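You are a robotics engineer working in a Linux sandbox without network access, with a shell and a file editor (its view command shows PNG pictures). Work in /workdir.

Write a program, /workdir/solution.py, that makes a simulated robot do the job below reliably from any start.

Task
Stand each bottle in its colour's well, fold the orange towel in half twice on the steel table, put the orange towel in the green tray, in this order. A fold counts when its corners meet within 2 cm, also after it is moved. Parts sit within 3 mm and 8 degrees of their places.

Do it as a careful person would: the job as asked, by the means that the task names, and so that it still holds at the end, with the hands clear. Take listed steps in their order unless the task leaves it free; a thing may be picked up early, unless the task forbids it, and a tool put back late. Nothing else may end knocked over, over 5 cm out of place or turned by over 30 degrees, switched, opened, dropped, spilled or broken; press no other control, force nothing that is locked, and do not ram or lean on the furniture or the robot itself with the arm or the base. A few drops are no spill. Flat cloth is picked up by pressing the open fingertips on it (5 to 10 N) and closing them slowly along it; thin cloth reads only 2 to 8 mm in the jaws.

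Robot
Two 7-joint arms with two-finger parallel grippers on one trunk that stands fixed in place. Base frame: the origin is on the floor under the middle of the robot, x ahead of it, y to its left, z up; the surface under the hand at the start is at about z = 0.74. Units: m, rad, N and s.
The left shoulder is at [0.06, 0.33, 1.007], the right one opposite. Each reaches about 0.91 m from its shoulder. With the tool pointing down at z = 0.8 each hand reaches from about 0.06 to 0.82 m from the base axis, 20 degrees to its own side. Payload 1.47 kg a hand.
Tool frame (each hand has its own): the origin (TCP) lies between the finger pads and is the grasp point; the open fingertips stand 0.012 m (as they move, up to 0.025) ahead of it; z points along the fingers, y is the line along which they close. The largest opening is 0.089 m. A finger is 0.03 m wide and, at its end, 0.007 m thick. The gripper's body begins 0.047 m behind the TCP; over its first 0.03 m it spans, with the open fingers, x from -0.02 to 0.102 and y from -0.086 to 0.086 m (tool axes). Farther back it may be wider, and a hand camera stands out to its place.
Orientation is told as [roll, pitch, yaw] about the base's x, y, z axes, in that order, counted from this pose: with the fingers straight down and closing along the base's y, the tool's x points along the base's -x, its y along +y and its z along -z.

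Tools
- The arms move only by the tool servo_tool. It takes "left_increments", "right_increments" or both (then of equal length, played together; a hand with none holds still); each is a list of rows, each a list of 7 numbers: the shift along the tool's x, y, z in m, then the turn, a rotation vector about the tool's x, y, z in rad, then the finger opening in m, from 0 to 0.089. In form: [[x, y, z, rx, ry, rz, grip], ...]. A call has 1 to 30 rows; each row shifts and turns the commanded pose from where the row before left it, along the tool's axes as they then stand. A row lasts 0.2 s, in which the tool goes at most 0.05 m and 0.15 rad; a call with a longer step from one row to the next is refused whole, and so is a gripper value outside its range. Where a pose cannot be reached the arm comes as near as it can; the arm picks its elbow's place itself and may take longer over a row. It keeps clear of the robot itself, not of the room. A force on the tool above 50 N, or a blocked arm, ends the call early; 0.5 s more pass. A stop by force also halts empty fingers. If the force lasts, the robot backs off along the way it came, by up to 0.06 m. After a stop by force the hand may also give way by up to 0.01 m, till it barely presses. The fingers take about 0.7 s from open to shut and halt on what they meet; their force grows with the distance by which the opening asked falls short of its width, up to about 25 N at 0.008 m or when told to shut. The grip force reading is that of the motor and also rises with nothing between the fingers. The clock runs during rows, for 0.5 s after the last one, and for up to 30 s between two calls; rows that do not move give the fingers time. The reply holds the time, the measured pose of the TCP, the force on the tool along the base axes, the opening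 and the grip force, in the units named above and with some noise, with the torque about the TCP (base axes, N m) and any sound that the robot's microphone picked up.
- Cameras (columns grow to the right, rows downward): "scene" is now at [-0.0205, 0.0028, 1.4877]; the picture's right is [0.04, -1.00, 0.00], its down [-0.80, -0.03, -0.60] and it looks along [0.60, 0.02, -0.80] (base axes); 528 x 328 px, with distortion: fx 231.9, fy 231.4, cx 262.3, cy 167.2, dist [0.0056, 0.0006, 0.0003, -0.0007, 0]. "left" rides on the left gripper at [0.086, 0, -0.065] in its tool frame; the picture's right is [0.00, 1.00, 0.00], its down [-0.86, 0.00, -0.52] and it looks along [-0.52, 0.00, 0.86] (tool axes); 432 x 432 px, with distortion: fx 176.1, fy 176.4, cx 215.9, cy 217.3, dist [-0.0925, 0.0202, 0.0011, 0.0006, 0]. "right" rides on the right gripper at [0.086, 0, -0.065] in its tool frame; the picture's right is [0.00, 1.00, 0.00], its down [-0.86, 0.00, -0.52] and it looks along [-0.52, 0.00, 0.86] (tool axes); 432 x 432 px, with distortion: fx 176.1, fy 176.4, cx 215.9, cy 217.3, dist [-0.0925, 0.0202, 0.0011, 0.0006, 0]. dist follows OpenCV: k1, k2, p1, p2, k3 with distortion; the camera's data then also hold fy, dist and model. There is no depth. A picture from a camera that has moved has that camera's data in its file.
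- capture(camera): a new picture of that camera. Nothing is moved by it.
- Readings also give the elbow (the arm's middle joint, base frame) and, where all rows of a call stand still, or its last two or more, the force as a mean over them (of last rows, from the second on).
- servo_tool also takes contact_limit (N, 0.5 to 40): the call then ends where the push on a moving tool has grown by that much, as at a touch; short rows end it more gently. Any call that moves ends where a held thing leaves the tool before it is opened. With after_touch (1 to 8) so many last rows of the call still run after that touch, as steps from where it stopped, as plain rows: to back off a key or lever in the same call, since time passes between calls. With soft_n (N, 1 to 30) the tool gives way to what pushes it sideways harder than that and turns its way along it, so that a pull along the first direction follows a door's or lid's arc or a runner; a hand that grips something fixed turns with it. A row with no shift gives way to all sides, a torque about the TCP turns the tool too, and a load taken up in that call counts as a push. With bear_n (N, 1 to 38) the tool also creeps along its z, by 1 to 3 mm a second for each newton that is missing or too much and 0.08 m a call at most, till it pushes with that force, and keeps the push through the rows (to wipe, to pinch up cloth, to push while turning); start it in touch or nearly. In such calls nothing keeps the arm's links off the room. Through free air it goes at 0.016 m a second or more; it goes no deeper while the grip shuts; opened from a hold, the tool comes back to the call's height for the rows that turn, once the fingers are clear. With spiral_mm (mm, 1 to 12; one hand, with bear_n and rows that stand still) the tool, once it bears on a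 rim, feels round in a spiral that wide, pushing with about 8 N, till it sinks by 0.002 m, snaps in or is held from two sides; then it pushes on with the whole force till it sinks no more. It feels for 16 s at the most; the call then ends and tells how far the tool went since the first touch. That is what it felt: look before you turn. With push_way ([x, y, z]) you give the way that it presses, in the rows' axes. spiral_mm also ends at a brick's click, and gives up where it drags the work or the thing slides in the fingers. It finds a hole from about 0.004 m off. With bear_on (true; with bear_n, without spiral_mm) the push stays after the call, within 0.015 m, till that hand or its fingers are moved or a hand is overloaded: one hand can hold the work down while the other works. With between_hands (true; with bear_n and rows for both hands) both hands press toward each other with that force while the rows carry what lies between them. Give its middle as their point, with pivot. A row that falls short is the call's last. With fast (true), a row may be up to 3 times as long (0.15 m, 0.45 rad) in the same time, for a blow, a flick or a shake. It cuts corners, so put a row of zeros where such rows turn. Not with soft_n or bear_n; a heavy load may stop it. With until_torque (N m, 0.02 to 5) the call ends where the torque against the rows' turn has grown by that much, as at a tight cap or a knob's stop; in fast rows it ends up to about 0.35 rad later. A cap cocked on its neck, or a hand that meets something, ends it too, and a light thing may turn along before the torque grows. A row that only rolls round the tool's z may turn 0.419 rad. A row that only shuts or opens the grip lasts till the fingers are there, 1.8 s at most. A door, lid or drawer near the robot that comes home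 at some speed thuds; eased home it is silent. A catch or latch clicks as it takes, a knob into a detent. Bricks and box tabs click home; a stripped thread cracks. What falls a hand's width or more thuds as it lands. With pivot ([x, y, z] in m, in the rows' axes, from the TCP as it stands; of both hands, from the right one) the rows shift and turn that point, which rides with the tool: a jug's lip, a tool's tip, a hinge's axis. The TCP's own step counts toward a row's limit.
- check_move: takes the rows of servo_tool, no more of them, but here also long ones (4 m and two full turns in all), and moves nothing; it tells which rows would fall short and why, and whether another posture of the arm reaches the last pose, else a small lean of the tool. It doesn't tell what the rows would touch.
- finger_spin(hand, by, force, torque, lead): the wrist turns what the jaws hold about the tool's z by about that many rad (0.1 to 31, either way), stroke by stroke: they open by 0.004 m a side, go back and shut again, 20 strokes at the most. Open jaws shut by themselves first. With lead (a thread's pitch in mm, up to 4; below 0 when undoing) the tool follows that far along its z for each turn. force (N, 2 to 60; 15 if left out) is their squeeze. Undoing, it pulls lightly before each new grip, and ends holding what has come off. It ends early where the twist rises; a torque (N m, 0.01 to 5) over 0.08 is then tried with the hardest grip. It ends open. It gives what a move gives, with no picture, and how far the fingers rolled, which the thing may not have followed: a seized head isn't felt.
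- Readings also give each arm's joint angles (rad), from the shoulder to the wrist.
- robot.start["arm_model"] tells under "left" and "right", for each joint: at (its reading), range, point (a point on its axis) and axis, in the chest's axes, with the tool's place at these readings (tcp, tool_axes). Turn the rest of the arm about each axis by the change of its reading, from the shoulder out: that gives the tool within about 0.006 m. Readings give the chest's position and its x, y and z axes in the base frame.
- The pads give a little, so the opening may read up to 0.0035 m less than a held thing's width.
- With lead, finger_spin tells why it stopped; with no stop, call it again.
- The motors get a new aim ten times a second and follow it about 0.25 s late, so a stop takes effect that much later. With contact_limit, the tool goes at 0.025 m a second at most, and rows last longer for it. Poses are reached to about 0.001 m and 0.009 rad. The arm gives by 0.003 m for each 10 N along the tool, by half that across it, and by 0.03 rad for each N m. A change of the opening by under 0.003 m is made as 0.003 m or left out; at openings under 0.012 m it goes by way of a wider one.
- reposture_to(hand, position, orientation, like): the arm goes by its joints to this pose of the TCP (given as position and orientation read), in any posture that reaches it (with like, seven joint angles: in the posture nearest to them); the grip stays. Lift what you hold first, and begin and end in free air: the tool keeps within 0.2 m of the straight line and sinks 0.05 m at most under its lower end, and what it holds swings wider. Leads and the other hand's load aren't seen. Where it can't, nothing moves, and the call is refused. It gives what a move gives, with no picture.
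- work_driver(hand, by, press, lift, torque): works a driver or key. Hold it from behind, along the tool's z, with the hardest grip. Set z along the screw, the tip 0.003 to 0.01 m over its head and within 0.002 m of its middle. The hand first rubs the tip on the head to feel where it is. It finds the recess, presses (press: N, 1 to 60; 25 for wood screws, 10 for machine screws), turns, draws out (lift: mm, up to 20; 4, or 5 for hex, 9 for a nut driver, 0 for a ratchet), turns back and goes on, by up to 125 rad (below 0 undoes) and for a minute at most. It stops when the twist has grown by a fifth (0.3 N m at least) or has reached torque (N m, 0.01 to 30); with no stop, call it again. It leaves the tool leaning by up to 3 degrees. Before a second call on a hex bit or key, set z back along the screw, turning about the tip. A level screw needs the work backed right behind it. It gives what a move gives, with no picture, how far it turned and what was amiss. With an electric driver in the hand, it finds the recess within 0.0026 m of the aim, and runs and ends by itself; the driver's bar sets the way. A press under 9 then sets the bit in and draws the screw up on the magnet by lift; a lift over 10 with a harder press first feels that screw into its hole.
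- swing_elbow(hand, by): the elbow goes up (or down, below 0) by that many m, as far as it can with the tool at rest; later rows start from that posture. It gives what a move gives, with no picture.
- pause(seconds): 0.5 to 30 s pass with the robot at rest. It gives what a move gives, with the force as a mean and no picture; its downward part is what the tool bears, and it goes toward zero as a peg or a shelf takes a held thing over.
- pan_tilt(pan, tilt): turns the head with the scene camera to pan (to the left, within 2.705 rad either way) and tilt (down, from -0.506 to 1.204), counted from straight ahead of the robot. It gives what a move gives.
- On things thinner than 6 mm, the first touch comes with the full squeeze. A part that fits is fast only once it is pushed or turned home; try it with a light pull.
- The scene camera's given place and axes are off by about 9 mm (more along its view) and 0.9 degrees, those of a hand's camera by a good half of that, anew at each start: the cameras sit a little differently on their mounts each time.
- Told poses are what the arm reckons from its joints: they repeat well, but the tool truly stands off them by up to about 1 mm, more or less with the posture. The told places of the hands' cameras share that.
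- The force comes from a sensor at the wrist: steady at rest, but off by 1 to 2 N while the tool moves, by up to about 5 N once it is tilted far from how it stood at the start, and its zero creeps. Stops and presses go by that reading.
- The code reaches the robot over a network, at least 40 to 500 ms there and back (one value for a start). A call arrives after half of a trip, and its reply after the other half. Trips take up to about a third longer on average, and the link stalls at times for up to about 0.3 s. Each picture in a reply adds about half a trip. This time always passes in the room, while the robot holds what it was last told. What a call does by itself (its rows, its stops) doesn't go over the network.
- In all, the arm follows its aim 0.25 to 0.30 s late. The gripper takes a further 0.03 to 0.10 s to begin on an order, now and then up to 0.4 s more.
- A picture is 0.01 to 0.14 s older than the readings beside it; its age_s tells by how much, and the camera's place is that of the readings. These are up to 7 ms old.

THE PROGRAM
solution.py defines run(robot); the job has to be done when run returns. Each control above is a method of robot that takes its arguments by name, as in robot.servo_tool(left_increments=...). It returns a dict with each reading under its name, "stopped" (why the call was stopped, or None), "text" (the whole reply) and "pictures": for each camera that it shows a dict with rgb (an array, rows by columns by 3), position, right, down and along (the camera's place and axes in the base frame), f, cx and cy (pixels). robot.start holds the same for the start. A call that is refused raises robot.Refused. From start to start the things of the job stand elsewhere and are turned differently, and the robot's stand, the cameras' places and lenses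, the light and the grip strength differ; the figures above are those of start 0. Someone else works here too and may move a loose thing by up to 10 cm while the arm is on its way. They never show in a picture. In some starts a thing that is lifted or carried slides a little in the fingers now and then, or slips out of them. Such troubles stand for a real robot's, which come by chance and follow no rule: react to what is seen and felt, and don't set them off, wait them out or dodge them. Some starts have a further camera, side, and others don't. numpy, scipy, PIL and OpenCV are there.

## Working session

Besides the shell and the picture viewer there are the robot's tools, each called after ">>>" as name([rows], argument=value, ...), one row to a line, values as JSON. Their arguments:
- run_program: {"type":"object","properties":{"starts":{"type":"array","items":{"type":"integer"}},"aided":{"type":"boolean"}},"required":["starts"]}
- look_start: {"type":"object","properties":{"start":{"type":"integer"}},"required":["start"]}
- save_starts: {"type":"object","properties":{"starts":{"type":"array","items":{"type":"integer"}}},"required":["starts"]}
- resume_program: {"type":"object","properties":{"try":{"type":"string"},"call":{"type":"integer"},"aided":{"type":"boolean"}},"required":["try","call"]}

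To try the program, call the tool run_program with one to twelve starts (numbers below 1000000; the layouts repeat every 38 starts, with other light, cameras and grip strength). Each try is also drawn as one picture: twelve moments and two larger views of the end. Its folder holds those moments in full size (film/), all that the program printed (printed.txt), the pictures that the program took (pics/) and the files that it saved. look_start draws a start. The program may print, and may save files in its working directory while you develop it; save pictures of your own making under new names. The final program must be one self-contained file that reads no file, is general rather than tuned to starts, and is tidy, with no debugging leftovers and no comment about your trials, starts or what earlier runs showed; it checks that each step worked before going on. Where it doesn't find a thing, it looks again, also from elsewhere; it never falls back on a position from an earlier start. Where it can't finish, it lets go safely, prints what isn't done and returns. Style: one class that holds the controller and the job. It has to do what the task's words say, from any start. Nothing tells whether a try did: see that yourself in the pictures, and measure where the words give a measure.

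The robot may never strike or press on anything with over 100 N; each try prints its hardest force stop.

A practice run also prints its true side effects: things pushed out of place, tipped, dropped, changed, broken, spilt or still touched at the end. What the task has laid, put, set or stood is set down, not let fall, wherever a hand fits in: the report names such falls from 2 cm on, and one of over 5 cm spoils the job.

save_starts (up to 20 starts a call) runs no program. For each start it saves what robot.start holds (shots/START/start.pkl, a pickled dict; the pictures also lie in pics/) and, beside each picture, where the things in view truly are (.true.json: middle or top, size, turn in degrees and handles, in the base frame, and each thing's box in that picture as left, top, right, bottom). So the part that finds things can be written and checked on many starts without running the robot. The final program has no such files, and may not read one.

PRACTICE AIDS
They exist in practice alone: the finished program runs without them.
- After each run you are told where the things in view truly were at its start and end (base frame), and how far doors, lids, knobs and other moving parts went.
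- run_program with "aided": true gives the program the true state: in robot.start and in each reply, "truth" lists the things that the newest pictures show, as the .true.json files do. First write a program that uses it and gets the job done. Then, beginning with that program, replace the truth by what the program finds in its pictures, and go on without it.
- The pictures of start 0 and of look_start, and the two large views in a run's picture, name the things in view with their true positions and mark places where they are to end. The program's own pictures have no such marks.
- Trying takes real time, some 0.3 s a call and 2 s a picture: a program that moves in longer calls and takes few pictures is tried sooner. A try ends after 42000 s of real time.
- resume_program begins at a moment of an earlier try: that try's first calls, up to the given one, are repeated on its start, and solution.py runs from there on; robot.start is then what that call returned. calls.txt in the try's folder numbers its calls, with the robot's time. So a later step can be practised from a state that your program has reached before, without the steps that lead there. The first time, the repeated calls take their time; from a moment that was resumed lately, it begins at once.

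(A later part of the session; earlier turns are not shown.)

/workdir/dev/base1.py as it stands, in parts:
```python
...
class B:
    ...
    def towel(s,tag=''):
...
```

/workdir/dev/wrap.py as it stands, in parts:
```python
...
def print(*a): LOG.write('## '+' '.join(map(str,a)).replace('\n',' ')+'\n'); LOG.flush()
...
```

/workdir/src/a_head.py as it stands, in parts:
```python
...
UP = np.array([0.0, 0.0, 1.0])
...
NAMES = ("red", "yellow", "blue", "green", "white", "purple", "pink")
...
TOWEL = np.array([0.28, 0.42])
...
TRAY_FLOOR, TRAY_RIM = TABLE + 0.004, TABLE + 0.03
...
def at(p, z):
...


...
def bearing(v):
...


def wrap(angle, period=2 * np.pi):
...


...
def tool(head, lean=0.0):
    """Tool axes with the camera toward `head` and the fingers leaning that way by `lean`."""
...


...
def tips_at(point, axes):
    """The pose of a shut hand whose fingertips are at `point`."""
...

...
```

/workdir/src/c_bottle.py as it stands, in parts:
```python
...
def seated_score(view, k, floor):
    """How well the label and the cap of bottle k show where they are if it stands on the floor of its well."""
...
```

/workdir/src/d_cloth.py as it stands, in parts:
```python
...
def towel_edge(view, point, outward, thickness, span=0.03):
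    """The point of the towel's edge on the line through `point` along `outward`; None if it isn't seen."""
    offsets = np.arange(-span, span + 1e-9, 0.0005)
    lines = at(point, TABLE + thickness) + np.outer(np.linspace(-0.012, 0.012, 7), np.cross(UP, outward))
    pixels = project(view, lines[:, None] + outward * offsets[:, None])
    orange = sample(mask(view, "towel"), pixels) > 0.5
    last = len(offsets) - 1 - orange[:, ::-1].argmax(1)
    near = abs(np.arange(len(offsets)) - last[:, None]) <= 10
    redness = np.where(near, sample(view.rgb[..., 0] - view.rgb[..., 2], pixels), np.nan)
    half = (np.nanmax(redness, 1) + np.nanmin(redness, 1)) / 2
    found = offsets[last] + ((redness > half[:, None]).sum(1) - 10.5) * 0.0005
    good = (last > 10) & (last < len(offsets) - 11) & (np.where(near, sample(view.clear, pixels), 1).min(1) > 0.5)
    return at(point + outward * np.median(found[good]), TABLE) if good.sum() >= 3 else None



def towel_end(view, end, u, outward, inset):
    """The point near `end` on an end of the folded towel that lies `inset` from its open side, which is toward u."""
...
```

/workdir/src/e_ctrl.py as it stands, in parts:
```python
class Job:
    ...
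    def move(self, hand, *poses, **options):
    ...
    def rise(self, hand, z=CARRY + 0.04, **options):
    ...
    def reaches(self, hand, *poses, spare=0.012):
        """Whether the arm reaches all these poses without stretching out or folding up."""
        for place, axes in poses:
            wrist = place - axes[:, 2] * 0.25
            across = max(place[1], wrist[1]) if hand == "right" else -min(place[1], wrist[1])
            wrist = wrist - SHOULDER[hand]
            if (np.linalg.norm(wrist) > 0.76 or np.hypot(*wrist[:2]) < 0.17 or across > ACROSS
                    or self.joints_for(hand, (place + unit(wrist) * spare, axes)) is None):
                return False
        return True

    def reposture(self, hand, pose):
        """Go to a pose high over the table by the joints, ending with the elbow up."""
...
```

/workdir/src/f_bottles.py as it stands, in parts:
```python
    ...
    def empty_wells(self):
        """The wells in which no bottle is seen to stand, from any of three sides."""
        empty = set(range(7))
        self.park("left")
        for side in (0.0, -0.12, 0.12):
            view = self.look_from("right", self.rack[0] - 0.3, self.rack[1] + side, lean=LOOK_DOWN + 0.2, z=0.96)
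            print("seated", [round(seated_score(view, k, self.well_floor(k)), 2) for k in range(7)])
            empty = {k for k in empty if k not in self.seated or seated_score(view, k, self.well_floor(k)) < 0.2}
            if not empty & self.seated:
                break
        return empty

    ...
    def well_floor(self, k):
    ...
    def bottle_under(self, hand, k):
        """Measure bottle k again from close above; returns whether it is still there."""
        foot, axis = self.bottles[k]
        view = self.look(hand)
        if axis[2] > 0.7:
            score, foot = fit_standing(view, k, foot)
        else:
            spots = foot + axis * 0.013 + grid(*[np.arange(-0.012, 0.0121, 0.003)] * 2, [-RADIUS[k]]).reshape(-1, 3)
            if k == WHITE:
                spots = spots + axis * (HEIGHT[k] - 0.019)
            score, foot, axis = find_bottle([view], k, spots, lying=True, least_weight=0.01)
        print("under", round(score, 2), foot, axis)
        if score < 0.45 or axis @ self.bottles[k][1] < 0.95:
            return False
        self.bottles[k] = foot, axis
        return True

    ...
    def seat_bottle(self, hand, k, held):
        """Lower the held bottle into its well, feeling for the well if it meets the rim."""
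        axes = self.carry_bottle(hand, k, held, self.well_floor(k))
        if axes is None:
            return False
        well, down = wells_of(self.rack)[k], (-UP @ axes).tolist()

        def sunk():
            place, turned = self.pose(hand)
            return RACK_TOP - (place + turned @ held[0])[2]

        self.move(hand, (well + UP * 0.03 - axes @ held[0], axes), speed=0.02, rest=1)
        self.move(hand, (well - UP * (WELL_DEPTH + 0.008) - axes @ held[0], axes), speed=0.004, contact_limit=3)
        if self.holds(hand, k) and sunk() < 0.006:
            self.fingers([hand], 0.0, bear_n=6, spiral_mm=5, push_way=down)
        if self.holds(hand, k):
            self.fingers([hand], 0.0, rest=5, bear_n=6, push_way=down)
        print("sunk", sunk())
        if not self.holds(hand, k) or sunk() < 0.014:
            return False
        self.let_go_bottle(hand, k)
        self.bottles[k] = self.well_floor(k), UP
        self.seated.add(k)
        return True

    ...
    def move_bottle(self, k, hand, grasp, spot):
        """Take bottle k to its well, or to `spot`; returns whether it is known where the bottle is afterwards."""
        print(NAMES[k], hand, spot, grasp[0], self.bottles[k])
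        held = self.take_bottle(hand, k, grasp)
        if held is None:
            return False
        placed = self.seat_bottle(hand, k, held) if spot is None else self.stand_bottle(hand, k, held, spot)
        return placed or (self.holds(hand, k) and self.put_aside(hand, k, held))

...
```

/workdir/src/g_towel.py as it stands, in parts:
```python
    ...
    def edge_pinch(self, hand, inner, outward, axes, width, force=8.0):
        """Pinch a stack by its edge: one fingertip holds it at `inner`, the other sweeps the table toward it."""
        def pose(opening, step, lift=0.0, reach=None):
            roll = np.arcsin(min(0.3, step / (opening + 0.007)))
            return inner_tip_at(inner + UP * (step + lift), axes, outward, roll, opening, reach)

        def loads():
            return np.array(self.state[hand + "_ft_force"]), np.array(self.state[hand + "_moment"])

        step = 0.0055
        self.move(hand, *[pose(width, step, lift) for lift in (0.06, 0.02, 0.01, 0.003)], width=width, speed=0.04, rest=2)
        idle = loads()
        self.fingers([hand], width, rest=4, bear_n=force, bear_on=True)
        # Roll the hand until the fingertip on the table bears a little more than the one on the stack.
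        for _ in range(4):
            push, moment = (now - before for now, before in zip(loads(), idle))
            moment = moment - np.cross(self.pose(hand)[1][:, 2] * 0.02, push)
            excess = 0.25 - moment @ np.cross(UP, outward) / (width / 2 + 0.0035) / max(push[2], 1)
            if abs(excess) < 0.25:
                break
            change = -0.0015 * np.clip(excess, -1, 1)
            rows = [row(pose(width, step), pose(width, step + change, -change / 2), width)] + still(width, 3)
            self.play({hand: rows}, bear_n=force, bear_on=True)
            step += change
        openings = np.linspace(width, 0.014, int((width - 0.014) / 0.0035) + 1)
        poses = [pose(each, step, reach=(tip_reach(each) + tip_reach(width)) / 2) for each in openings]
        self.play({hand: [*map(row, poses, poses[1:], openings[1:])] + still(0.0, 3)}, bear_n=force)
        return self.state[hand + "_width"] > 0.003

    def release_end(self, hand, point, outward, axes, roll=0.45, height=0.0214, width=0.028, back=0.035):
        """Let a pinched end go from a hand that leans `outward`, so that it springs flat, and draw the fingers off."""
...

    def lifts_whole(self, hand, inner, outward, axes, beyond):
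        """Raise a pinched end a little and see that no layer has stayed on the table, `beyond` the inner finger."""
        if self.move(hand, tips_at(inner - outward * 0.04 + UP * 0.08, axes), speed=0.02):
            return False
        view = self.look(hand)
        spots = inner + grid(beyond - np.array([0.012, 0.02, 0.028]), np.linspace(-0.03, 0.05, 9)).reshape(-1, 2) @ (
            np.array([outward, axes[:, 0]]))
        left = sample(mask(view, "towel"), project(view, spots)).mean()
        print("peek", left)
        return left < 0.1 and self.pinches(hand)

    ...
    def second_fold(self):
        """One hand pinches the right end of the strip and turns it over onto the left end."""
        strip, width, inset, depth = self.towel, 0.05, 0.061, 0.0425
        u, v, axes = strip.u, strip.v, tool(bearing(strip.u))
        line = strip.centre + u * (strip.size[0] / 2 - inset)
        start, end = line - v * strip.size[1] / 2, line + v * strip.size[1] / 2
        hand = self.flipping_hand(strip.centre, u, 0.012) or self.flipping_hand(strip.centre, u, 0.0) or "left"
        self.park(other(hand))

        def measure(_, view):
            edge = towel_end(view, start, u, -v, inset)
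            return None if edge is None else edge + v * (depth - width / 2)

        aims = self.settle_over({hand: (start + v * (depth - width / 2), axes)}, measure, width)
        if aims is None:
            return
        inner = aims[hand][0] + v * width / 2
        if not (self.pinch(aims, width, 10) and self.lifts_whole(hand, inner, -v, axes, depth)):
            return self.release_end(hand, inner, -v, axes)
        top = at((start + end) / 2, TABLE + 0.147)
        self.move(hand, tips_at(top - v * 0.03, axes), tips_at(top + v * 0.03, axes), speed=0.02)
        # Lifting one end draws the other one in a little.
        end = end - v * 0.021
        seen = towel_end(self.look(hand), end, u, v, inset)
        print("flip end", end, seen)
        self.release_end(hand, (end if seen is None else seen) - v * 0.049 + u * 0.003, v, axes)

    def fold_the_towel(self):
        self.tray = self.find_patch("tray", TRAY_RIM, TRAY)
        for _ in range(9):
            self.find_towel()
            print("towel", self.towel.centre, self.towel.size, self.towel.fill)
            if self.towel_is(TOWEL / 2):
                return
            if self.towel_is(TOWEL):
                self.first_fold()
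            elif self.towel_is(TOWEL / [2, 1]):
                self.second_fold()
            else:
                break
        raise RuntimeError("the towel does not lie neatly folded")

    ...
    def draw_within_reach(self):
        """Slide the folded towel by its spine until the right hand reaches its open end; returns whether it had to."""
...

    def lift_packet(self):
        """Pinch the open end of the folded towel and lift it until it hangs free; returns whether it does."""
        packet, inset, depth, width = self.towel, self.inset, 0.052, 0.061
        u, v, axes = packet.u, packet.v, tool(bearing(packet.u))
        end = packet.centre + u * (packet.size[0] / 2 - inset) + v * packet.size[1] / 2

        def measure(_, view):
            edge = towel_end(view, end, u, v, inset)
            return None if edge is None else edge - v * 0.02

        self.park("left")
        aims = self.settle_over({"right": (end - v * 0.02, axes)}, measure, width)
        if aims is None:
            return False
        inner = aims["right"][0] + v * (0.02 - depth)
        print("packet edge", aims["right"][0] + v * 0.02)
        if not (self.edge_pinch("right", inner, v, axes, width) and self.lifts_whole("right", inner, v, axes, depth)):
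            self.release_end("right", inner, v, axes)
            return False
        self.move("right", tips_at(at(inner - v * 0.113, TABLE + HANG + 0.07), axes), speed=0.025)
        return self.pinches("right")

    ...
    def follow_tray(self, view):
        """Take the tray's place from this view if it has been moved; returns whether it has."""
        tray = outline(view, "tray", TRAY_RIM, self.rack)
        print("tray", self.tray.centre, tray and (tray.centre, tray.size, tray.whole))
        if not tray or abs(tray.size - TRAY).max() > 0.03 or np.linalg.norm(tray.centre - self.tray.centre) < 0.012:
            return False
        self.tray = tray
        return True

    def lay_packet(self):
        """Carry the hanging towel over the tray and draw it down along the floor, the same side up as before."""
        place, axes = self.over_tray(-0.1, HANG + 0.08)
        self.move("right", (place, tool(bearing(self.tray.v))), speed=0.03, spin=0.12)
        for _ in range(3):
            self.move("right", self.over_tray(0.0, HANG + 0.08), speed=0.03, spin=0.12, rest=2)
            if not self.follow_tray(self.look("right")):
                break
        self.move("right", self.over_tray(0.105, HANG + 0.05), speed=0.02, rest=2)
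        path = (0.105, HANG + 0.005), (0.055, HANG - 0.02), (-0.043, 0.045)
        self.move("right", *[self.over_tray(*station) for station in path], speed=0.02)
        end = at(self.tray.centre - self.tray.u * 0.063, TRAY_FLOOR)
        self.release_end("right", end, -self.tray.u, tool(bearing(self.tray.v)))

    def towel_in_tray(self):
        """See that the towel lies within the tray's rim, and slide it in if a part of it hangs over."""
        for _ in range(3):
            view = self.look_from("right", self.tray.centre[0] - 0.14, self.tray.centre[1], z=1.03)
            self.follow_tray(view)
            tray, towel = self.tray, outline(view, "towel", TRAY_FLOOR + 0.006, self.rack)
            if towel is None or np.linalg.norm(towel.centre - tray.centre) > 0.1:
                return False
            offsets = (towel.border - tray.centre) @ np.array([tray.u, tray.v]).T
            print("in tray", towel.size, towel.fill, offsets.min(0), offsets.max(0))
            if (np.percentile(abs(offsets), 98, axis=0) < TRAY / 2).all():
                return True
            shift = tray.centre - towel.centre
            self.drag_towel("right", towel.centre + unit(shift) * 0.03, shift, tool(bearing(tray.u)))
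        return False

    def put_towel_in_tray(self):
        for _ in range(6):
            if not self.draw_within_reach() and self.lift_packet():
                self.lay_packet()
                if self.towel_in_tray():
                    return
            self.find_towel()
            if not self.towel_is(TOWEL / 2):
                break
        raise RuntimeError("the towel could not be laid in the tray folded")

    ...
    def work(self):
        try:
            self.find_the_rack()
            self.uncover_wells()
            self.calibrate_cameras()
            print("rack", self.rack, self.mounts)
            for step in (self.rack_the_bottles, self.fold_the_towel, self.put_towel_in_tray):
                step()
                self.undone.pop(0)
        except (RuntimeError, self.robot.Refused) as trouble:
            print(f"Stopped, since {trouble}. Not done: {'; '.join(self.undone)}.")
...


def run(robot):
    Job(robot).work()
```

```bash
cd /workdir; cp -r src src_022; python3 - <<'E'
import re
def sub(fn, pairs):
    s=open(fn).read()
    for a,b in pairs:
        assert s.count(a)==1,(fn,a,s.count(a))
        s=s.replace(a,b)
    open(fn,'w').write(s)
sub('src/g_towel.py',[
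('        print("peek", left)\n',''),
('        print("flip end", end, seen)\n',''),
('            print("towel", self.towel.centre, self.towel.size, self.towel.fill)\n',''),
('        print("packet edge", aims["right"][0] + v * 0.02)\n',''),
('        print("tray", self.tray.centre, tray and (tray.centre, tray.size, tray.whole))\n',''),
('            print("in tray", towel.size, towel.fill, offsets.min(0), offsets.max(0))\n',''),
('            print("rack", self.rack, self.mounts)\n',''),
('''    def lift_packet(self):
        """Pinch the open end of the folded towel and lift it until it hangs free; returns whether it does."""
        packet, inset, depth, width = self.towel, self.inset, 0.052, 0.061
''','''    def lift_packet(self, choosy):
        """Pinch the open end of the folded towel and lift it until it hangs free; returns whether it does.

        If choosy, only a pinch as thick as an even pleat of all four layers will do.
        """
        packet, inset, depth, width = self.towel, 0.067, 0.052, 0.061
'''),
('''        if not (self.edge_pinch("right", inner, v, axes, width) and self.lifts_whole("right", inner, v, axes, depth)):
''','''        thinnest, thickest = (0.006, 0.012) if choosy else (0.003, 0.02)
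        self.edge_pinch("right", inner, v, axes, width)
        if not (thinnest < self.state["right_width"] < thickest and self.lifts_whole("right", inner, v, axes, depth)):
'''),
('''        return self.state[hand + "_width"] > 0.003

''','\n'),
('''        end = at(self.tray.centre - self.tray.u * 0.063, TRAY_FLOOR)
        self.release_end("right", end, -self.tray.u, tool(bearing(self.tray.v)))
''','''        u, v, axes = self.tray.u, self.tray.v, tool(bearing(self.tray.v))
        middle = at(self.tray.centre, TRAY_FLOOR)
        self.release_end("right", middle - u * 0.063, -u, axes, roll=0.7, height=0.028, width=0.03, back=0.045)
        self.pat_flat("right", middle - u * 0.095 + v * 0.035, axes)
'''),
('''    def lifts_whole(self''','''    def pat_flat(self, hand, point, axes):
        """Touch the cloth lightly with shut fingers, so that corners which stand up lie down."""
        above = tips_at(point + UP * 0.045, axes)
        self.move(hand, above, width=0.0, rest=2)
        self.move(hand, tips_at(point, axes), speed=0.004, contact_limit=3)
        self.move(hand, above, speed=0.02)
        self.rise(hand)

    def lifts_whole(self'''),
('''        for _ in range(6):
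            if not self.draw_within_reach() and self.lift_packet():
''','''        for attempt in range(7):
            if not self.draw_within_reach() and self.lift_packet(choosy=attempt < 2):
'''),
('''                return True
            shift = tray.centre - towel.centre
''','''                if abs(np.sort(towel.size) - TOWEL / 2).max() > 0.022:
                    raise RuntimeError("the towel has not stayed folded in the tray")
                return True
            shift = tray.centre - towel.centre
'''),
])
sub('src/f_bottles.py',[
('            print("seated", [round(seated_score(view, k, self.well_floor(k)), 2) for k in range(7)])\n',''),
('        print("under", round(score, 2), foot, axis)\n',''),
('        print("sunk", sunk())\n',''),
('        print(NAMES[k], hand, spot, grasp[0], self.bottles[k])\n',''),
])
sub('src/d_cloth.py',[('else None\n\n\n\ndef towel_end','else None\n\n\ndef towel_end')])
E
grep -n "print" src/*.py; tail -c 200 src/d_cloth.py | cat -A | tail -4; head -3 src/e_ctrl.py
python3 - <<'E'
s=open('/workdir/dev/wrap.py').read()
add='''def _trace(owner,name,show):
    old=owner[name] if isinstance(owner,dict) else getattr(owner,name)
    def new(*a,**k):
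        r=old(*a,**k); print(name,show(a,r)); return r
    if isinstance(owner,dict): owner[name]=new
    else: setattr(owner,name,new)
_trace(globals(),'seated_score',lambda a,r:(a[1],round(float(r),2)))
_trace(globals(),'fit_standing',lambda a,r:r)
_trace(globals(),'towel_end',lambda a,r:r)
_trace(globals(),'outline',lambda a,r:(a[1],r and (r.centre,round(bearing(r.u),3),r.size,round(r.fill,3),r.whole)))
_trace(Job,'move_bottle',lambda a,r:(NAMES[a[1]],a[2],a[4],r))
_trace(Job,'lifts_whole',lambda a,r:r)
_trace(Job,'edge_pinch',lambda a,r:('inner',a[2],'w',a[0].state['right_width']))
_trace(Job,'calibrate_cameras',lambda a,r:(a[0].rack,a[0].mounts))
'''
s=s.replace('def run(robot):',add+'def run(robot):')
open('/workdir/dev/wrap.py','w').write(s)
E
sh dev/mk.sh; cd dev; time python3 mock.py 17; tail -5 /tmp/mock/log.txt | cut -c1-200; grep -c . /tmp/mock/log.txt; grep -n "EXC\|Stopped" /tmp/mock/log.txt
```

```text
src/c_bottle.py:23:        printed = np.min([seen("paper", beside(foot + label, r + 0.003, [side])) for side in (-1, 1)], 0)
src/c_bottle.py:24:        return (cap * (0.5 + 0.5 * seen("white", band(body))) * (1 - printed) + 0.3 * seen("white", band(body))
src/g_towel.py:339:            print(f"Stopped, since {trouble}. Not done: {'; '.join(self.undone)}.")
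hich is toward u."""$
    side = towel_edge(view, end + u * inset - outward * 0.035, u, 0.004)$
    return None if side is None else towel_edge(view, side + outward * 0.035 - u * inset, outward, 0.004)$

class Job:
    """The controller and the job."""
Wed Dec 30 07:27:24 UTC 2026
seated [1, 1, 1, 1, 1, 1, 1] t=370
   T towel [[0.499,-0.346,0.74],[0.499,-0.346,0.74],[0.499,-0.346,0.74],[0.499,-0.346,0.74]] dmax 0
## outline ('tray', (array([ 0.5761, -0.446 ,  0.74  ]), np.float64(-0.331), array([0.2836, 0.2233]), np.float64(0.984), np.True_))
## outline ('towel', (array([ 0.5762, -0.444 ,  0.74  ]), np.float64(-0.33), array([0.206 , 0.1376]), np.float64(0.976), np.True_))
256 370 travel<park r rep p[0.32, -0.58, 1.03] F[0, 0, 0] M[0, 0, 0] w0.0890 g0 q[0, 0, 0, 0, 0, 0, 0]  
## wall 13
357
real	0m13.545s
user	0m18.556s
sys	0m0.332s
```

>>> run_program(starts=[1005,1006,1010,1011,1012,1015,1016,1018,1019,1022,1023,851], aided=true)

```text
start 1005: the program ran to its end; ended at 576 s after 257 calls; force stops 0; side effects: none; picture: runs/023_start1005/film.png
truly, at the start (base frame, m): red care bottle middle [0.446, 0.345, 0.784], turned 51.0 degrees; yellow care bottle middle [0.454, 0.481, 0.779], turned 127.0 degrees; blue care bottle middle [0.5, 0.207, 0.774], turned -91.0 degrees; green care bottle middle [0.426, 0.196, 0.787], turned -94.0 degrees; white care bottle middle [0.709, 0.228, 0.777], turned 45.0 degrees; purple care bottle middle [0.642, 0.247, 0.782], turned 175.0 degrees; pink care bottle middle [0.609, 0.456, 0.772], turned 26.0 degrees; orange towel middle [0.55, -0.049, 0.741], its own corners [[0.405, -0.265, 0.741], [0.685, -0.264, 0.741], [0.689, 0.158, 0.741], [0.409, 0.157, 0.741]], 100% lying open; steel table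 top [0.74, -0.05, 0.74], turned -90.0 degrees; tray top [0.574, -0.448, 0.744], turned -109.0 degrees; green tray middle [0.574, -0.448, 0.755], turned -109.0 degrees
truly, at the end (base frame, m): red care bottle middle [0.74, 0.115, 0.789], turned -25.0 degrees; yellow care bottle middle [0.74, 0.06, 0.784], turned 37.0 degrees; blue care bottle middle [0.74, 0.005, 0.779], turned 150.0 degrees; green care bottle middle [0.739, -0.05, 0.792], turned -94.0 degrees; white care bottle middle [0.74, -0.106, 0.782], turned -75.0 degrees; purple care bottle middle [0.74, -0.161, 0.787], turned -155.0 degrees; pink care bottle middle [0.74, -0.216, 0.777], turned -49.0 degrees; orange towel middle [0.572, -0.448, 0.749], its own corners [[0.5, -0.353, 0.75], [0.499, -0.352, 0.748], [0.496, -0.355, 0.747], [0.502, -0.358, 0.745]], 27% lying open; steel table top [0.74, -0.05, 0.74], turned -90.0 degrees; tray top [0.574, -0.448, 0.744], turned -109.0 degrees; green tray middle [0.574, -0.448, 0.755], turned -109.0 degrees

start 1006: the program ran to its end; ended at 489 s after 262 calls; force stops 0; side effects: none; picture: runs/023_start1006/film.png
truly, at the start (base frame, m): red care bottle middle [0.689, 0.254, 0.784], turned -136.0 degrees; yellow care bottle middle [0.396, 0.423, 0.779], turned -174.0 degrees; blue care bottle middle [0.419, 0.227, 0.774], turned -59.0 degrees; green care bottle middle [0.584, 0.265, 0.787], turned -109.0 degrees; white care bottle middle [0.358, 0.342, 0.777], turned 100.0 degrees; purple care bottle middle [0.617, 0.362, 0.782], turned -99.0 degrees; pink care bottle middle [0.514, 0.228, 0.772], turned 125.0 degrees; orange towel middle [0.527, -0.062, 0.742], its own corners [[0.383, -0.277, 0.741], [0.659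, -0.275, 0.746], [0.652, 0.141, 0.77], [0.389, 0.145, 0.741]], 98% lying open; steel table top [0.69, -0.05, 0.74], turned -90.0 degrees; tray top [0.553, -0.396, 0.744], turned -94.0 degrees
truly, at the end (base frame, m): red care bottle middle [0.689, 0.114, 0.789], turned 165.0 degrees; yellow care bottle middle [0.689, 0.059, 0.784], turned 81.0 degrees; blue care bottle middle [0.69, 0.005, 0.779], turned -44.0 degrees; green care bottle middle [0.689, -0.051, 0.792], turned 176.0 degrees; white care bottle middle [0.69, -0.105, 0.782], turned 85.0 degrees; purple care bottle middle [0.689, -0.161, 0.787], turned -159.0 degrees; pink care bottle middle [0.689, -0.215, 0.777], turned 80.0 degrees; orange towel middle [0.548, -0.397, 0.749], its own corners [[0.455, -0.322, 0.751], [0.455, -0.322, 0.749], [0.449, -0.326, 0.747], [0.455, -0.327, 0.745]], 28% lying open; steel table top [0.69, -0.05, 0.74], turned -90.0 degrees; tray top [0.553, -0.396, 0.744], turned -94.0 degrees; green tray middle [0.553, -0.396, 0.755], turned -94.0 degrees

start 1010: the program ran to its end; ended at 493 s after 270 calls; force stops 0; side effects: none; picture: runs/023_start1010/film.png
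truly, at the start (base frame, m): red care bottle middle [0.395, 0.207, 0.784], turned -64.0 degrees; yellow care bottle middle [0.415, 0.395, 0.779], turned -171.0 degrees; blue care bottle middle [0.539, 0.411, 0.774], turned 43.0 degrees; green care bottle middle [0.587, 0.326, 0.787], turned -72.0 degrees; white care bottle middle [0.405, 0.275, 0.777], turned 170.0 degrees; purple care bottle middle [0.497, 0.198, 0.782], turned -100.0 degrees; pink care bottle middle [0.456, 0.533, 0.772], turned 44.0 degrees; orange towel middle [0.474, -0.033, 0.741], its own corners [[0.338, -0.255, 0.741], [0.618, -0.242, 0.741], [0.603, 0.18, 0.741], [0.324, 0.167, 0.741]], 100% lying open; steel table top [0.69, -0.05, 0.74], turned -90.0 degrees; tray top [0.55, -0.466, 0.744], turned -74.0 degrees
truly, at the end (base frame, m): red care bottle middle [0.69, 0.114, 0.789], turned 161.0 degrees; yellow care bottle middle [0.402, 0.3, 0.754], turned 71.0 degrees; blue care bottle middle [0.689, 0.004, 0.779], turned 27.0 degrees; green care bottle middle [0.689, -0.05, 0.792], turned -147.0 degrees; white care bottle middle [0.688, -0.106, 0.782], turned -95.0 degrees; purple care bottle middle [0.689, -0.161, 0.787], turned -55.0 degrees; pink care bottle middle [0.688, -0.215, 0.777], turned -22.0 degrees; orange towel middle [0.474, -0.033, 0.741], its own corners [[0.338, -0.255, 0.741], [0.618, -0.242, 0.741], [0.603, 0.18, 0.741], [0.324, 0.167, 0.741]], 100% lying open; steel table top [0.69, -0.05, 0.74], turned -90.0 degrees; tray top [0.55, -0.466, 0.744], turned -74.0 degrees; green tray middle [0.55, -0.466, 0.755], turned -74.0 degrees

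start 1011: the program ran to its end; ended at 512 s after 288 calls; force stops 0; side effects: none; picture: runs/023_start1011/film.png
truly, at the start (base frame, m): red care bottle middle [0.412, 0.293, 0.784], turned 102.0 degrees; yellow care bottle middle [0.37, 0.234, 0.779], turned -77.0 degrees; blue care bottle middle [0.543, 0.306, 0.774], turned -85.0 degrees; green care bottle middle [0.575, 0.234, 0.787], turned -86.0 degrees; white care bottle middle [0.647, 0.231, 0.777], turned 102.0 degrees; purple care bottle middle [0.658, 0.178, 0.782], turned 89.0 degrees; pink care bottle middle [0.499, 0.465, 0.772], turned -121.0 degrees; orange towel middle [0.502, -0.09, 0.741], its own corners [[0.346, -0.299, 0.741], [0.626, -0.311, 0.741], [0.651, 0.11, 0.741], [0.371, 0.123, 0.741]], 100% lying open; steel table top [0.69, -0.1, 0.74], turned -90.0 degrees; tray top [0.551, -0.477, 0.744], turned -111.0 degrees; leaflet middle [0.861, -0.006, 0.873], turned -101.0 degrees
truly, at the end (base frame, m): red care bottle middle [0.689, 0.065, 0.789], turned 10.0 degrees; yellow care bottle middle [0.689, 0.01, 0.784], turned -61.0 degrees; blue care bottle middle [0.69, -0.045, 0.779], turned -85.0 degrees; green care bottle middle [0.689, -0.1, 0.792], turned -147.0 degrees; white care bottle middle [0.689, -0.155, 0.782], turned 177.0 degrees; purple care bottle middle [0.689, -0.209, 0.787], turned 135.0 degrees; pink care bottle middle [0.476, 0.385, 0.755], turned -179.0 degrees; orange towel middle [0.502, -0.09, 0.741], its own corners [[0.346, -0.299, 0.741], [0.626, -0.311, 0.741], [0.651, 0.11, 0.741], [0.371, 0.123, 0.741]], 100% lying open; steel table top [0.69, -0.1, 0.74], turned -90.0 degrees; tray top [0.551, -0.477, 0.744], turned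 -111.0 degrees; green tray middle [0.551, -0.477, 0.755], turned -111.0 degrees

start 1012: the program ran to its end; ended at 400 s after 210 calls; force stops 0; side effects: none; picture: runs/023_start1012/film.png
truly, at the start (base frame, m): red care bottle middle [0.743, 0.35, 0.784], turned 139.0 degrees; yellow care bottle middle [0.469, 0.305, 0.779], turned -21.0 degrees; blue care bottle middle [0.479, 0.417, 0.774], turned 2.0 degrees; green care bottle middle [0.562, 0.404, 0.787], turned -63.0 degrees; white care bottle middle [0.586, 0.26, 0.777], turned 17.0 degrees; purple care bottle middle [0.429, 0.36, 0.782], turned 44.0 degrees; pink care bottle middle [0.605, 0.487, 0.772], turned 114.0 degrees; orange towel middle [0.556, 0.016, 0.741], its own corners [[0.398, -0.191, 0.741], [0.677, -0.205, 0.741], [0.707, 0.213, 0.741], [0.429, 0.23, 0.741]], 100% lying open; steel table top [0.74, 0.0, 0.74], turned -90.0 degrees; tray top [0.612, -0.422, 0.744], turned -90.0 degrees
truly, at the end (base frame, m): red care bottle middle [0.738, 0.164, 0.789], turned 34.0 degrees; yellow care bottle middle [0.739, 0.109, 0.784], turned -81.0 degrees; blue care bottle middle [0.739, 0.055, 0.779], turned 78.0 degrees; green care bottle middle [0.739, -0.001, 0.792], turned -153.0 degrees; white care bottle middle [0.74, -0.055, 0.782], turned -28.0 degrees; purple care bottle middle [0.739, -0.11, 0.787], turned 44.0 degrees; pink care bottle middle [0.739, -0.165, 0.777], turned 25.0 degrees; orange towel middle [0.615, 0.044, 0.751], its own corners [[0.606, 0.09, 0.745], [0.652, -0.039, 0.789], [0.699, 0.206, 0.753], [0.454, 0.125, 0.741]], 44% lying open; steel table top [0.74, 0.0, 0.74], turned -90.0 degrees; tray top [0.612, -0.422, 0.744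], turned -90.0 degrees; green tray middle [0.612, -0.422, 0.755], turned -90.0 degrees

start 1015: the program ran to its end; ended at 531 s after 258 calls; force stops 0; side effects: none; picture: runs/023_start1015/film.png
truly, at the start (base frame, m): red care bottle middle [0.703, 0.218, 0.784], turned -55.0 degrees; yellow care bottle middle [0.451, 0.405, 0.779], turned 15.0 degrees; blue care bottle middle [0.438, 0.275, 0.774], turned 81.0 degrees; green care bottle middle [0.491, 0.297, 0.787], turned -90.0 degrees; white care bottle middle [0.513, 0.364, 0.777], turned 171.0 degrees; purple care bottle middle [0.583, 0.441, 0.782], turned 49.0 degrees; pink care bottle middle [0.452, 0.211, 0.772], turned 20.0 degrees; orange towel middle [0.556, -0.052, 0.741], its own corners [[0.398, -0.258, 0.741], [0.678, -0.273, 0.741], [0.702, 0.14, 0.75], [0.429, 0.163, 0.741]], 100% lying open; steel table top [0.74, -0.05, 0.74], turned -90.0 degrees; tray top [0.629, -0.445, 0.744], turned -113.0 degrees
truly, at the end (base frame, m): red care bottle middle [0.739, 0.114, 0.789], turned -118.0 degrees; yellow care bottle middle [0.739, 0.059, 0.784], turned -75.0 degrees; blue care bottle middle [0.739, 0.004, 0.779], turned 24.0 degrees; green care bottle middle [0.739, -0.05, 0.792], turned -149.0 degrees; white care bottle middle [0.74, -0.106, 0.782], turned 19.0 degrees; purple care bottle middle [0.739, -0.161, 0.787], turned 19.0 degrees; pink care bottle middle [0.739, -0.216, 0.777], turned -56.0 degrees; orange towel middle [0.596, -0.023, 0.752], its own corners [[0.448, -0.186, 0.741], [0.544, -0.176, 0.741], [0.702, 0.129, 0.741], [0.524, 0.099, 0.741]], 44% lying open; steel table top [0.74, -0.05, 0.74], turned -90.0 degrees; tray top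 [0.629, -0.445, 0.744], turned -113.0 degrees; green tray middle [0.629, -0.445, 0.755], turned -113.0 degrees

start 1016: the program ran to its end; ended at 522 s after 257 calls; force stops 0; side effects: none; picture: runs/023_start1016/film.png
truly, at the start (base frame, m): red care bottle middle [0.471, 0.352, 0.784], turned 85.0 degrees; yellow care bottle middle [0.427, 0.234, 0.779], turned 172.0 degrees; blue care bottle middle [0.718, 0.35, 0.774], turned -52.0 degrees; green care bottle middle [0.408, 0.181, 0.787], turned -91.0 degrees; white care bottle middle [0.628, 0.345, 0.777], turned 168.0 degrees; purple care bottle middle [0.495, 0.229, 0.782], turned 79.0 degrees; pink care bottle middle [0.48, 0.465, 0.772], turned 176.0 degrees; orange towel middle [0.549, -0.029, 0.741], its own corners [[0.416, -0.253, 0.741], [0.696, -0.235, 0.741], [0.675, 0.186, 0.741], [0.396, 0.168, 0.741]], 100% lying open; steel table top [0.74, -0.05, 0.74], turned -90.0 degrees; tray top [0.661, -0.437, 0.744], turned -96.0 degrees
truly, at the end (base frame, m): red care bottle middle [0.74, 0.114, 0.789], turned 8.0 degrees; yellow care bottle middle [0.74, 0.06, 0.784], turned 157.0 degrees; blue care bottle middle [0.739, 0.005, 0.779], turned -52.0 degrees; green care bottle middle [0.74, -0.051, 0.792], turned -77.0 degrees; white care bottle middle [0.739, -0.105, 0.782], turned 139.0 degrees; purple care bottle middle [0.738, -0.161, 0.787], turned 110.0 degrees; pink care bottle middle [0.74, -0.215, 0.777], turned 85.0 degrees; orange towel middle [0.659, -0.435, 0.75], its own corners [[0.564, -0.363, 0.75], [0.564, -0.36, 0.748], [0.563, -0.365, 0.747], [0.569, -0.364, 0.745]], 26% lying open; steel table top [0.74, -0.05, 0.74], turned -90.0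 degrees; tray top [0.661, -0.437, 0.744], turned -96.0 degrees

start 1018: the program ran to its end; ended at 574 s after 245 calls; force stops 0; side effects: none; picture: runs/023_start1018/film.png
truly, at the start (base frame, m): red care bottle middle [0.498, 0.484, 0.784], turned 177.0 degrees; yellow care bottle middle [0.648, 0.479, 0.779], turned 1.0 degrees; blue care bottle middle [0.756, 0.344, 0.774], turned 36.0 degrees; green care bottle middle [0.417, 0.315, 0.787], turned -91.0 degrees; white care bottle middle [0.48, 0.295, 0.777], turned 5.0 degrees; purple care bottle middle [0.584, 0.582, 0.782], turned -77.0 degrees; pink care bottle middle [0.681, 0.373, 0.772], turned -162.0 degrees; orange towel middle [0.563, 0.051, 0.742], its own corners [[0.403, -0.153, 0.741], [0.682, -0.172, 0.741], [0.702, 0.246, 0.769], [0.439, 0.267, 0.741]], 100% lying open; steel table top [0.74, 0.05, 0.74], turned -90.0 degrees; tray top [0.625, -0.352, 0.744], turned -68.0 degrees; green tray middle [0.625, -0.352, 0.755], turned -68.0 degrees
truly, at the end (base frame, m): red care bottle middle [0.74, 0.214, 0.789], turned 72.0 degrees; yellow care bottle middle [0.739, 0.159, 0.784], turned -88.0 degrees; blue care bottle middle [0.74, 0.105, 0.779], turned 21.0 degrees; green care bottle middle [0.74, 0.05, 0.792], turned -166.0 degrees; white care bottle middle [0.74, -0.005, 0.782], turned -100.0 degrees; purple care bottle middle [0.74, -0.06, 0.787], turned -167.0 degrees; pink care bottle middle [0.74, -0.115, 0.777], turned 167.0 degrees; orange towel middle [0.621, -0.358, 0.75], its own corners [[0.505, -0.331, 0.752], [0.504, -0.331, 0.749], [0.504, -0.333, 0.747], [0.51, -0.332, 0.745]], 26% lying open; steel table top [0.74, 0.05, 0.74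], turned -90.0 degrees; tray top [0.625, -0.352, 0.744], turned -68.0 degrees

start 1019: the program ran to its end; ended at 575 s after 284 calls; force stops 0; side effects: none; picture: runs/023_start1019/film.png
truly, at the start (base frame, m): red care bottle middle [0.489, 0.434, 0.784], turned 86.0 degrees; yellow care bottle middle [0.716, 0.27, 0.779], turned -8.0 degrees; blue care bottle middle [0.466, 0.249, 0.774], turned -179.0 degrees; green care bottle middle [0.597, 0.204, 0.787], turned -75.0 degrees; white care bottle middle [0.746, 0.362, 0.777], turned 166.0 degrees; purple care bottle middle [0.663, 0.186, 0.782], turned 162.0 degrees; pink care bottle middle [0.599, 0.38, 0.772], turned -18.0 degrees; orange towel middle [0.602, -0.031, 0.741], its own corners [[0.46, -0.249, 0.741], [0.74, -0.244, 0.741], [0.734, 0.178, 0.741], [0.46, 0.174, 0.741]], 100% lying open; steel table top [0.79, -0.05, 0.74], turned -90.0 degrees; tray top [0.615, -0.443, 0.744], turned -101.0 degrees
truly, at the end (base frame, m): red care bottle middle [0.79, 0.115, 0.789], turned 11.0 degrees; yellow care bottle middle [0.79, 0.06, 0.784], turned -9.0 degrees; blue care bottle middle [0.79, 0.004, 0.779], turned -180.0 degrees; green care bottle middle [0.79, -0.051, 0.792], turned -120.0 degrees; white care bottle middle [0.789, -0.106, 0.782], turned 91.0 degrees; purple care bottle middle [0.789, -0.16, 0.787], turned 147.0 degrees; pink care bottle middle [0.789, -0.215, 0.777], turned -99.0 degrees; orange towel middle [0.614, -0.444, 0.749], its own corners [[0.532, -0.36, 0.751], [0.53, -0.359, 0.748], [0.526, -0.361, 0.747], [0.531, -0.367, 0.745]], 27% lying open; steel table top [0.79, -0.05, 0.74], turned -90.0 degrees; tray top [0.615, -0.443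, 0.744], turned -101.0 degrees; green tray middle [0.615, -0.443, 0.755], turned -101.0 degrees

start 1022: the program ran to its end; ended at 587 s after 269 calls; force stops 0; side effects: none; picture: runs/023_start1022/film.png
truly, at the start (base frame, m): red care bottle middle [0.457, 0.278, 0.784], turned -106.0 degrees; yellow care bottle middle [0.423, 0.38, 0.779], turned -19.0 degrees; blue care bottle middle [0.422, 0.206, 0.774], turned 76.0 degrees; green care bottle middle [0.597, 0.223, 0.787], turned -95.0 degrees; white care bottle middle [0.547, 0.383, 0.777], turned 26.0 degrees; purple care bottle middle [0.567, 0.307, 0.782], turned 161.0 degrees; pink care bottle middle [0.628, 0.37, 0.772], turned 152.0 degrees; orange towel middle [0.538, -0.044, 0.741], its own corners [[0.39, -0.259, 0.741], [0.67, -0.261, 0.741], [0.679, 0.162, 0.741], [0.399, 0.164, 0.741]], 100% lying open; steel table top [0.74, -0.05, 0.74], turned -90.0 degrees; tray top [0.62, -0.465, 0.744], turned -89.0 degrees
truly, at the end (base frame, m): red care bottle middle [0.739, 0.115, 0.789], turned 179.0 degrees; yellow care bottle middle [0.739, 0.061, 0.784], turned -105.0 degrees; blue care bottle middle [0.74, 0.005, 0.779], turned 16.0 degrees; green care bottle middle [0.739, -0.05, 0.792], turned -61.0 degrees; white care bottle middle [0.739, -0.105, 0.782], turned -3.0 degrees; purple care bottle middle [0.74, -0.161, 0.787], turned 136.0 degrees; pink care bottle middle [0.739, -0.215, 0.777], turned 78.0 degrees; orange towel middle [0.616, -0.462, 0.75], its own corners [[0.515, -0.399, 0.749], [0.515, -0.397, 0.747], [0.513, -0.4, 0.746], [0.519, -0.398, 0.745]], 27% lying open; steel table top [0.74, -0.05, 0.74], turned -90.0 degrees; tray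 top [0.62, -0.465, 0.744], turned -89.0 degrees; green tray middle [0.62, -0.465, 0.755], turned -89.0 degrees

start 1023: the program ran to its end; ended at 684 s after 311 calls; force stops 0; side effects: none; picture: runs/023_start1023/film.png
truly, at the start (base frame, m): red care bottle middle [0.447, 0.402, 0.784], turned 113.0 degrees; yellow care bottle middle [0.415, 0.281, 0.779], turned 158.0 degrees; blue care bottle middle [0.513, 0.258, 0.774], turned 77.0 degrees; green care bottle middle [0.544, 0.4, 0.787], turned -104.0 degrees; white care bottle middle [0.634, 0.5, 0.777], turned -28.0 degrees; purple care bottle middle [0.35, 0.361, 0.782], turned 133.0 degrees; pink care bottle middle [0.565, 0.335, 0.772], turned -75.0 degrees; orange towel middle [0.523, 0.009, 0.742], its own corners [[0.378, -0.206, 0.741], [0.654, -0.205, 0.751], [0.655, 0.214, 0.762], [0.384, 0.215, 0.741]], 99% lying open; steel table top [0.69, 0.0, 0.74], turned -90.0 degrees; tray top [0.499, -0.384, 0.744], turned -73.0 degrees; green tray middle [0.499, -0.384, 0.755], turned -73.0 degrees
truly, at the end (base frame, m): red care bottle middle [0.69, 0.165, 0.789], turned 9.0 degrees; yellow care bottle middle [0.689, 0.111, 0.784], turned 83.0 degrees; blue care bottle middle [0.69, 0.056, 0.779], turned -73.0 degrees; green care bottle middle [0.689, 0.001, 0.792], turned 165.0 degrees; white care bottle middle [0.689, -0.054, 0.782], turned -43.0 degrees; purple care bottle middle [0.689, -0.11, 0.787], turned 58.0 degrees; pink care bottle middle [0.69, -0.165, 0.777], turned -150.0 degrees; orange towel middle [0.498, 0.009, 0.741], its own corners [[0.353, -0.206, 0.741], [0.633, -0.204, 0.741], [0.638, 0.213, 0.741], [0.358, 0.216, 0.741]], 100%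 lying open; steel table top [0.69, 0.0, 0.74], turned -90.0 degrees; tray top [0.499, -0.384, 0.744], turned -73.0 degrees; green tray middle [0.499, -0.384, 0.755], turned -73.0 degrees

start 851: the program ran to its end; ended at 563 s after 263 calls; force stops 0; side effects: none; picture: runs/023_start851/film.png
truly, at the start (base frame, m): red care bottle middle [0.552, 0.301, 0.784], turned -72.0 degrees; yellow care bottle middle [0.465, 0.351, 0.779], turned 56.0 degrees; blue care bottle middle [0.465, 0.542, 0.774], turned -33.0 degrees; green care bottle middle [0.581, 0.246, 0.787], turned -89.0 degrees; white care bottle middle [0.643, 0.2, 0.777], turned 64.0 degrees; purple care bottle middle [0.361, 0.408, 0.782], turned -101.0 degrees; pink care bottle middle [0.445, 0.203, 0.772], turned 89.0 degrees; orange towel middle [0.514, -0.056, 0.741], its own corners [[0.367, -0.27, 0.741], [0.647, -0.27, 0.741], [0.652, 0.149, 0.753], [0.375, 0.152, 0.741]], 100% lying open; steel table top [0.69, -0.05, 0.74], turned -90.0 degrees; tray top [0.608, -0.463, 0.744], turned -76.0 degrees
truly, at the end (base frame, m): red care bottle middle [0.689, 0.114, 0.789], turned -147.0 degrees; yellow care bottle middle [0.689, 0.059, 0.784], turned -34.0 degrees; blue care bottle middle [0.689, 0.004, 0.779], turned -63.0 degrees; green care bottle middle [0.689, -0.051, 0.792], turned -149.0 degrees; white care bottle middle [0.689, -0.105, 0.782], turned -10.0 degrees; purple care bottle middle [0.689, -0.161, 0.787], turned -144.0 degrees; pink care bottle middle [0.69, -0.215, 0.777], turned 28.0 degrees; orange towel middle [0.603, -0.466, 0.75], its own corners [[0.491, -0.423, 0.751], [0.491, -0.421, 0.747], [0.489, -0.431, 0.747], [0.493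, -0.429, 0.745]], 27% lying open; steel table top [0.69, -0.05, 0.74], turned -90.0 degrees; tray top [0.608, -0.463, 0.744], turned -76.0 degrees; green tray middle [0.608, -0.463, 0.755], turned -76.0 degrees
```

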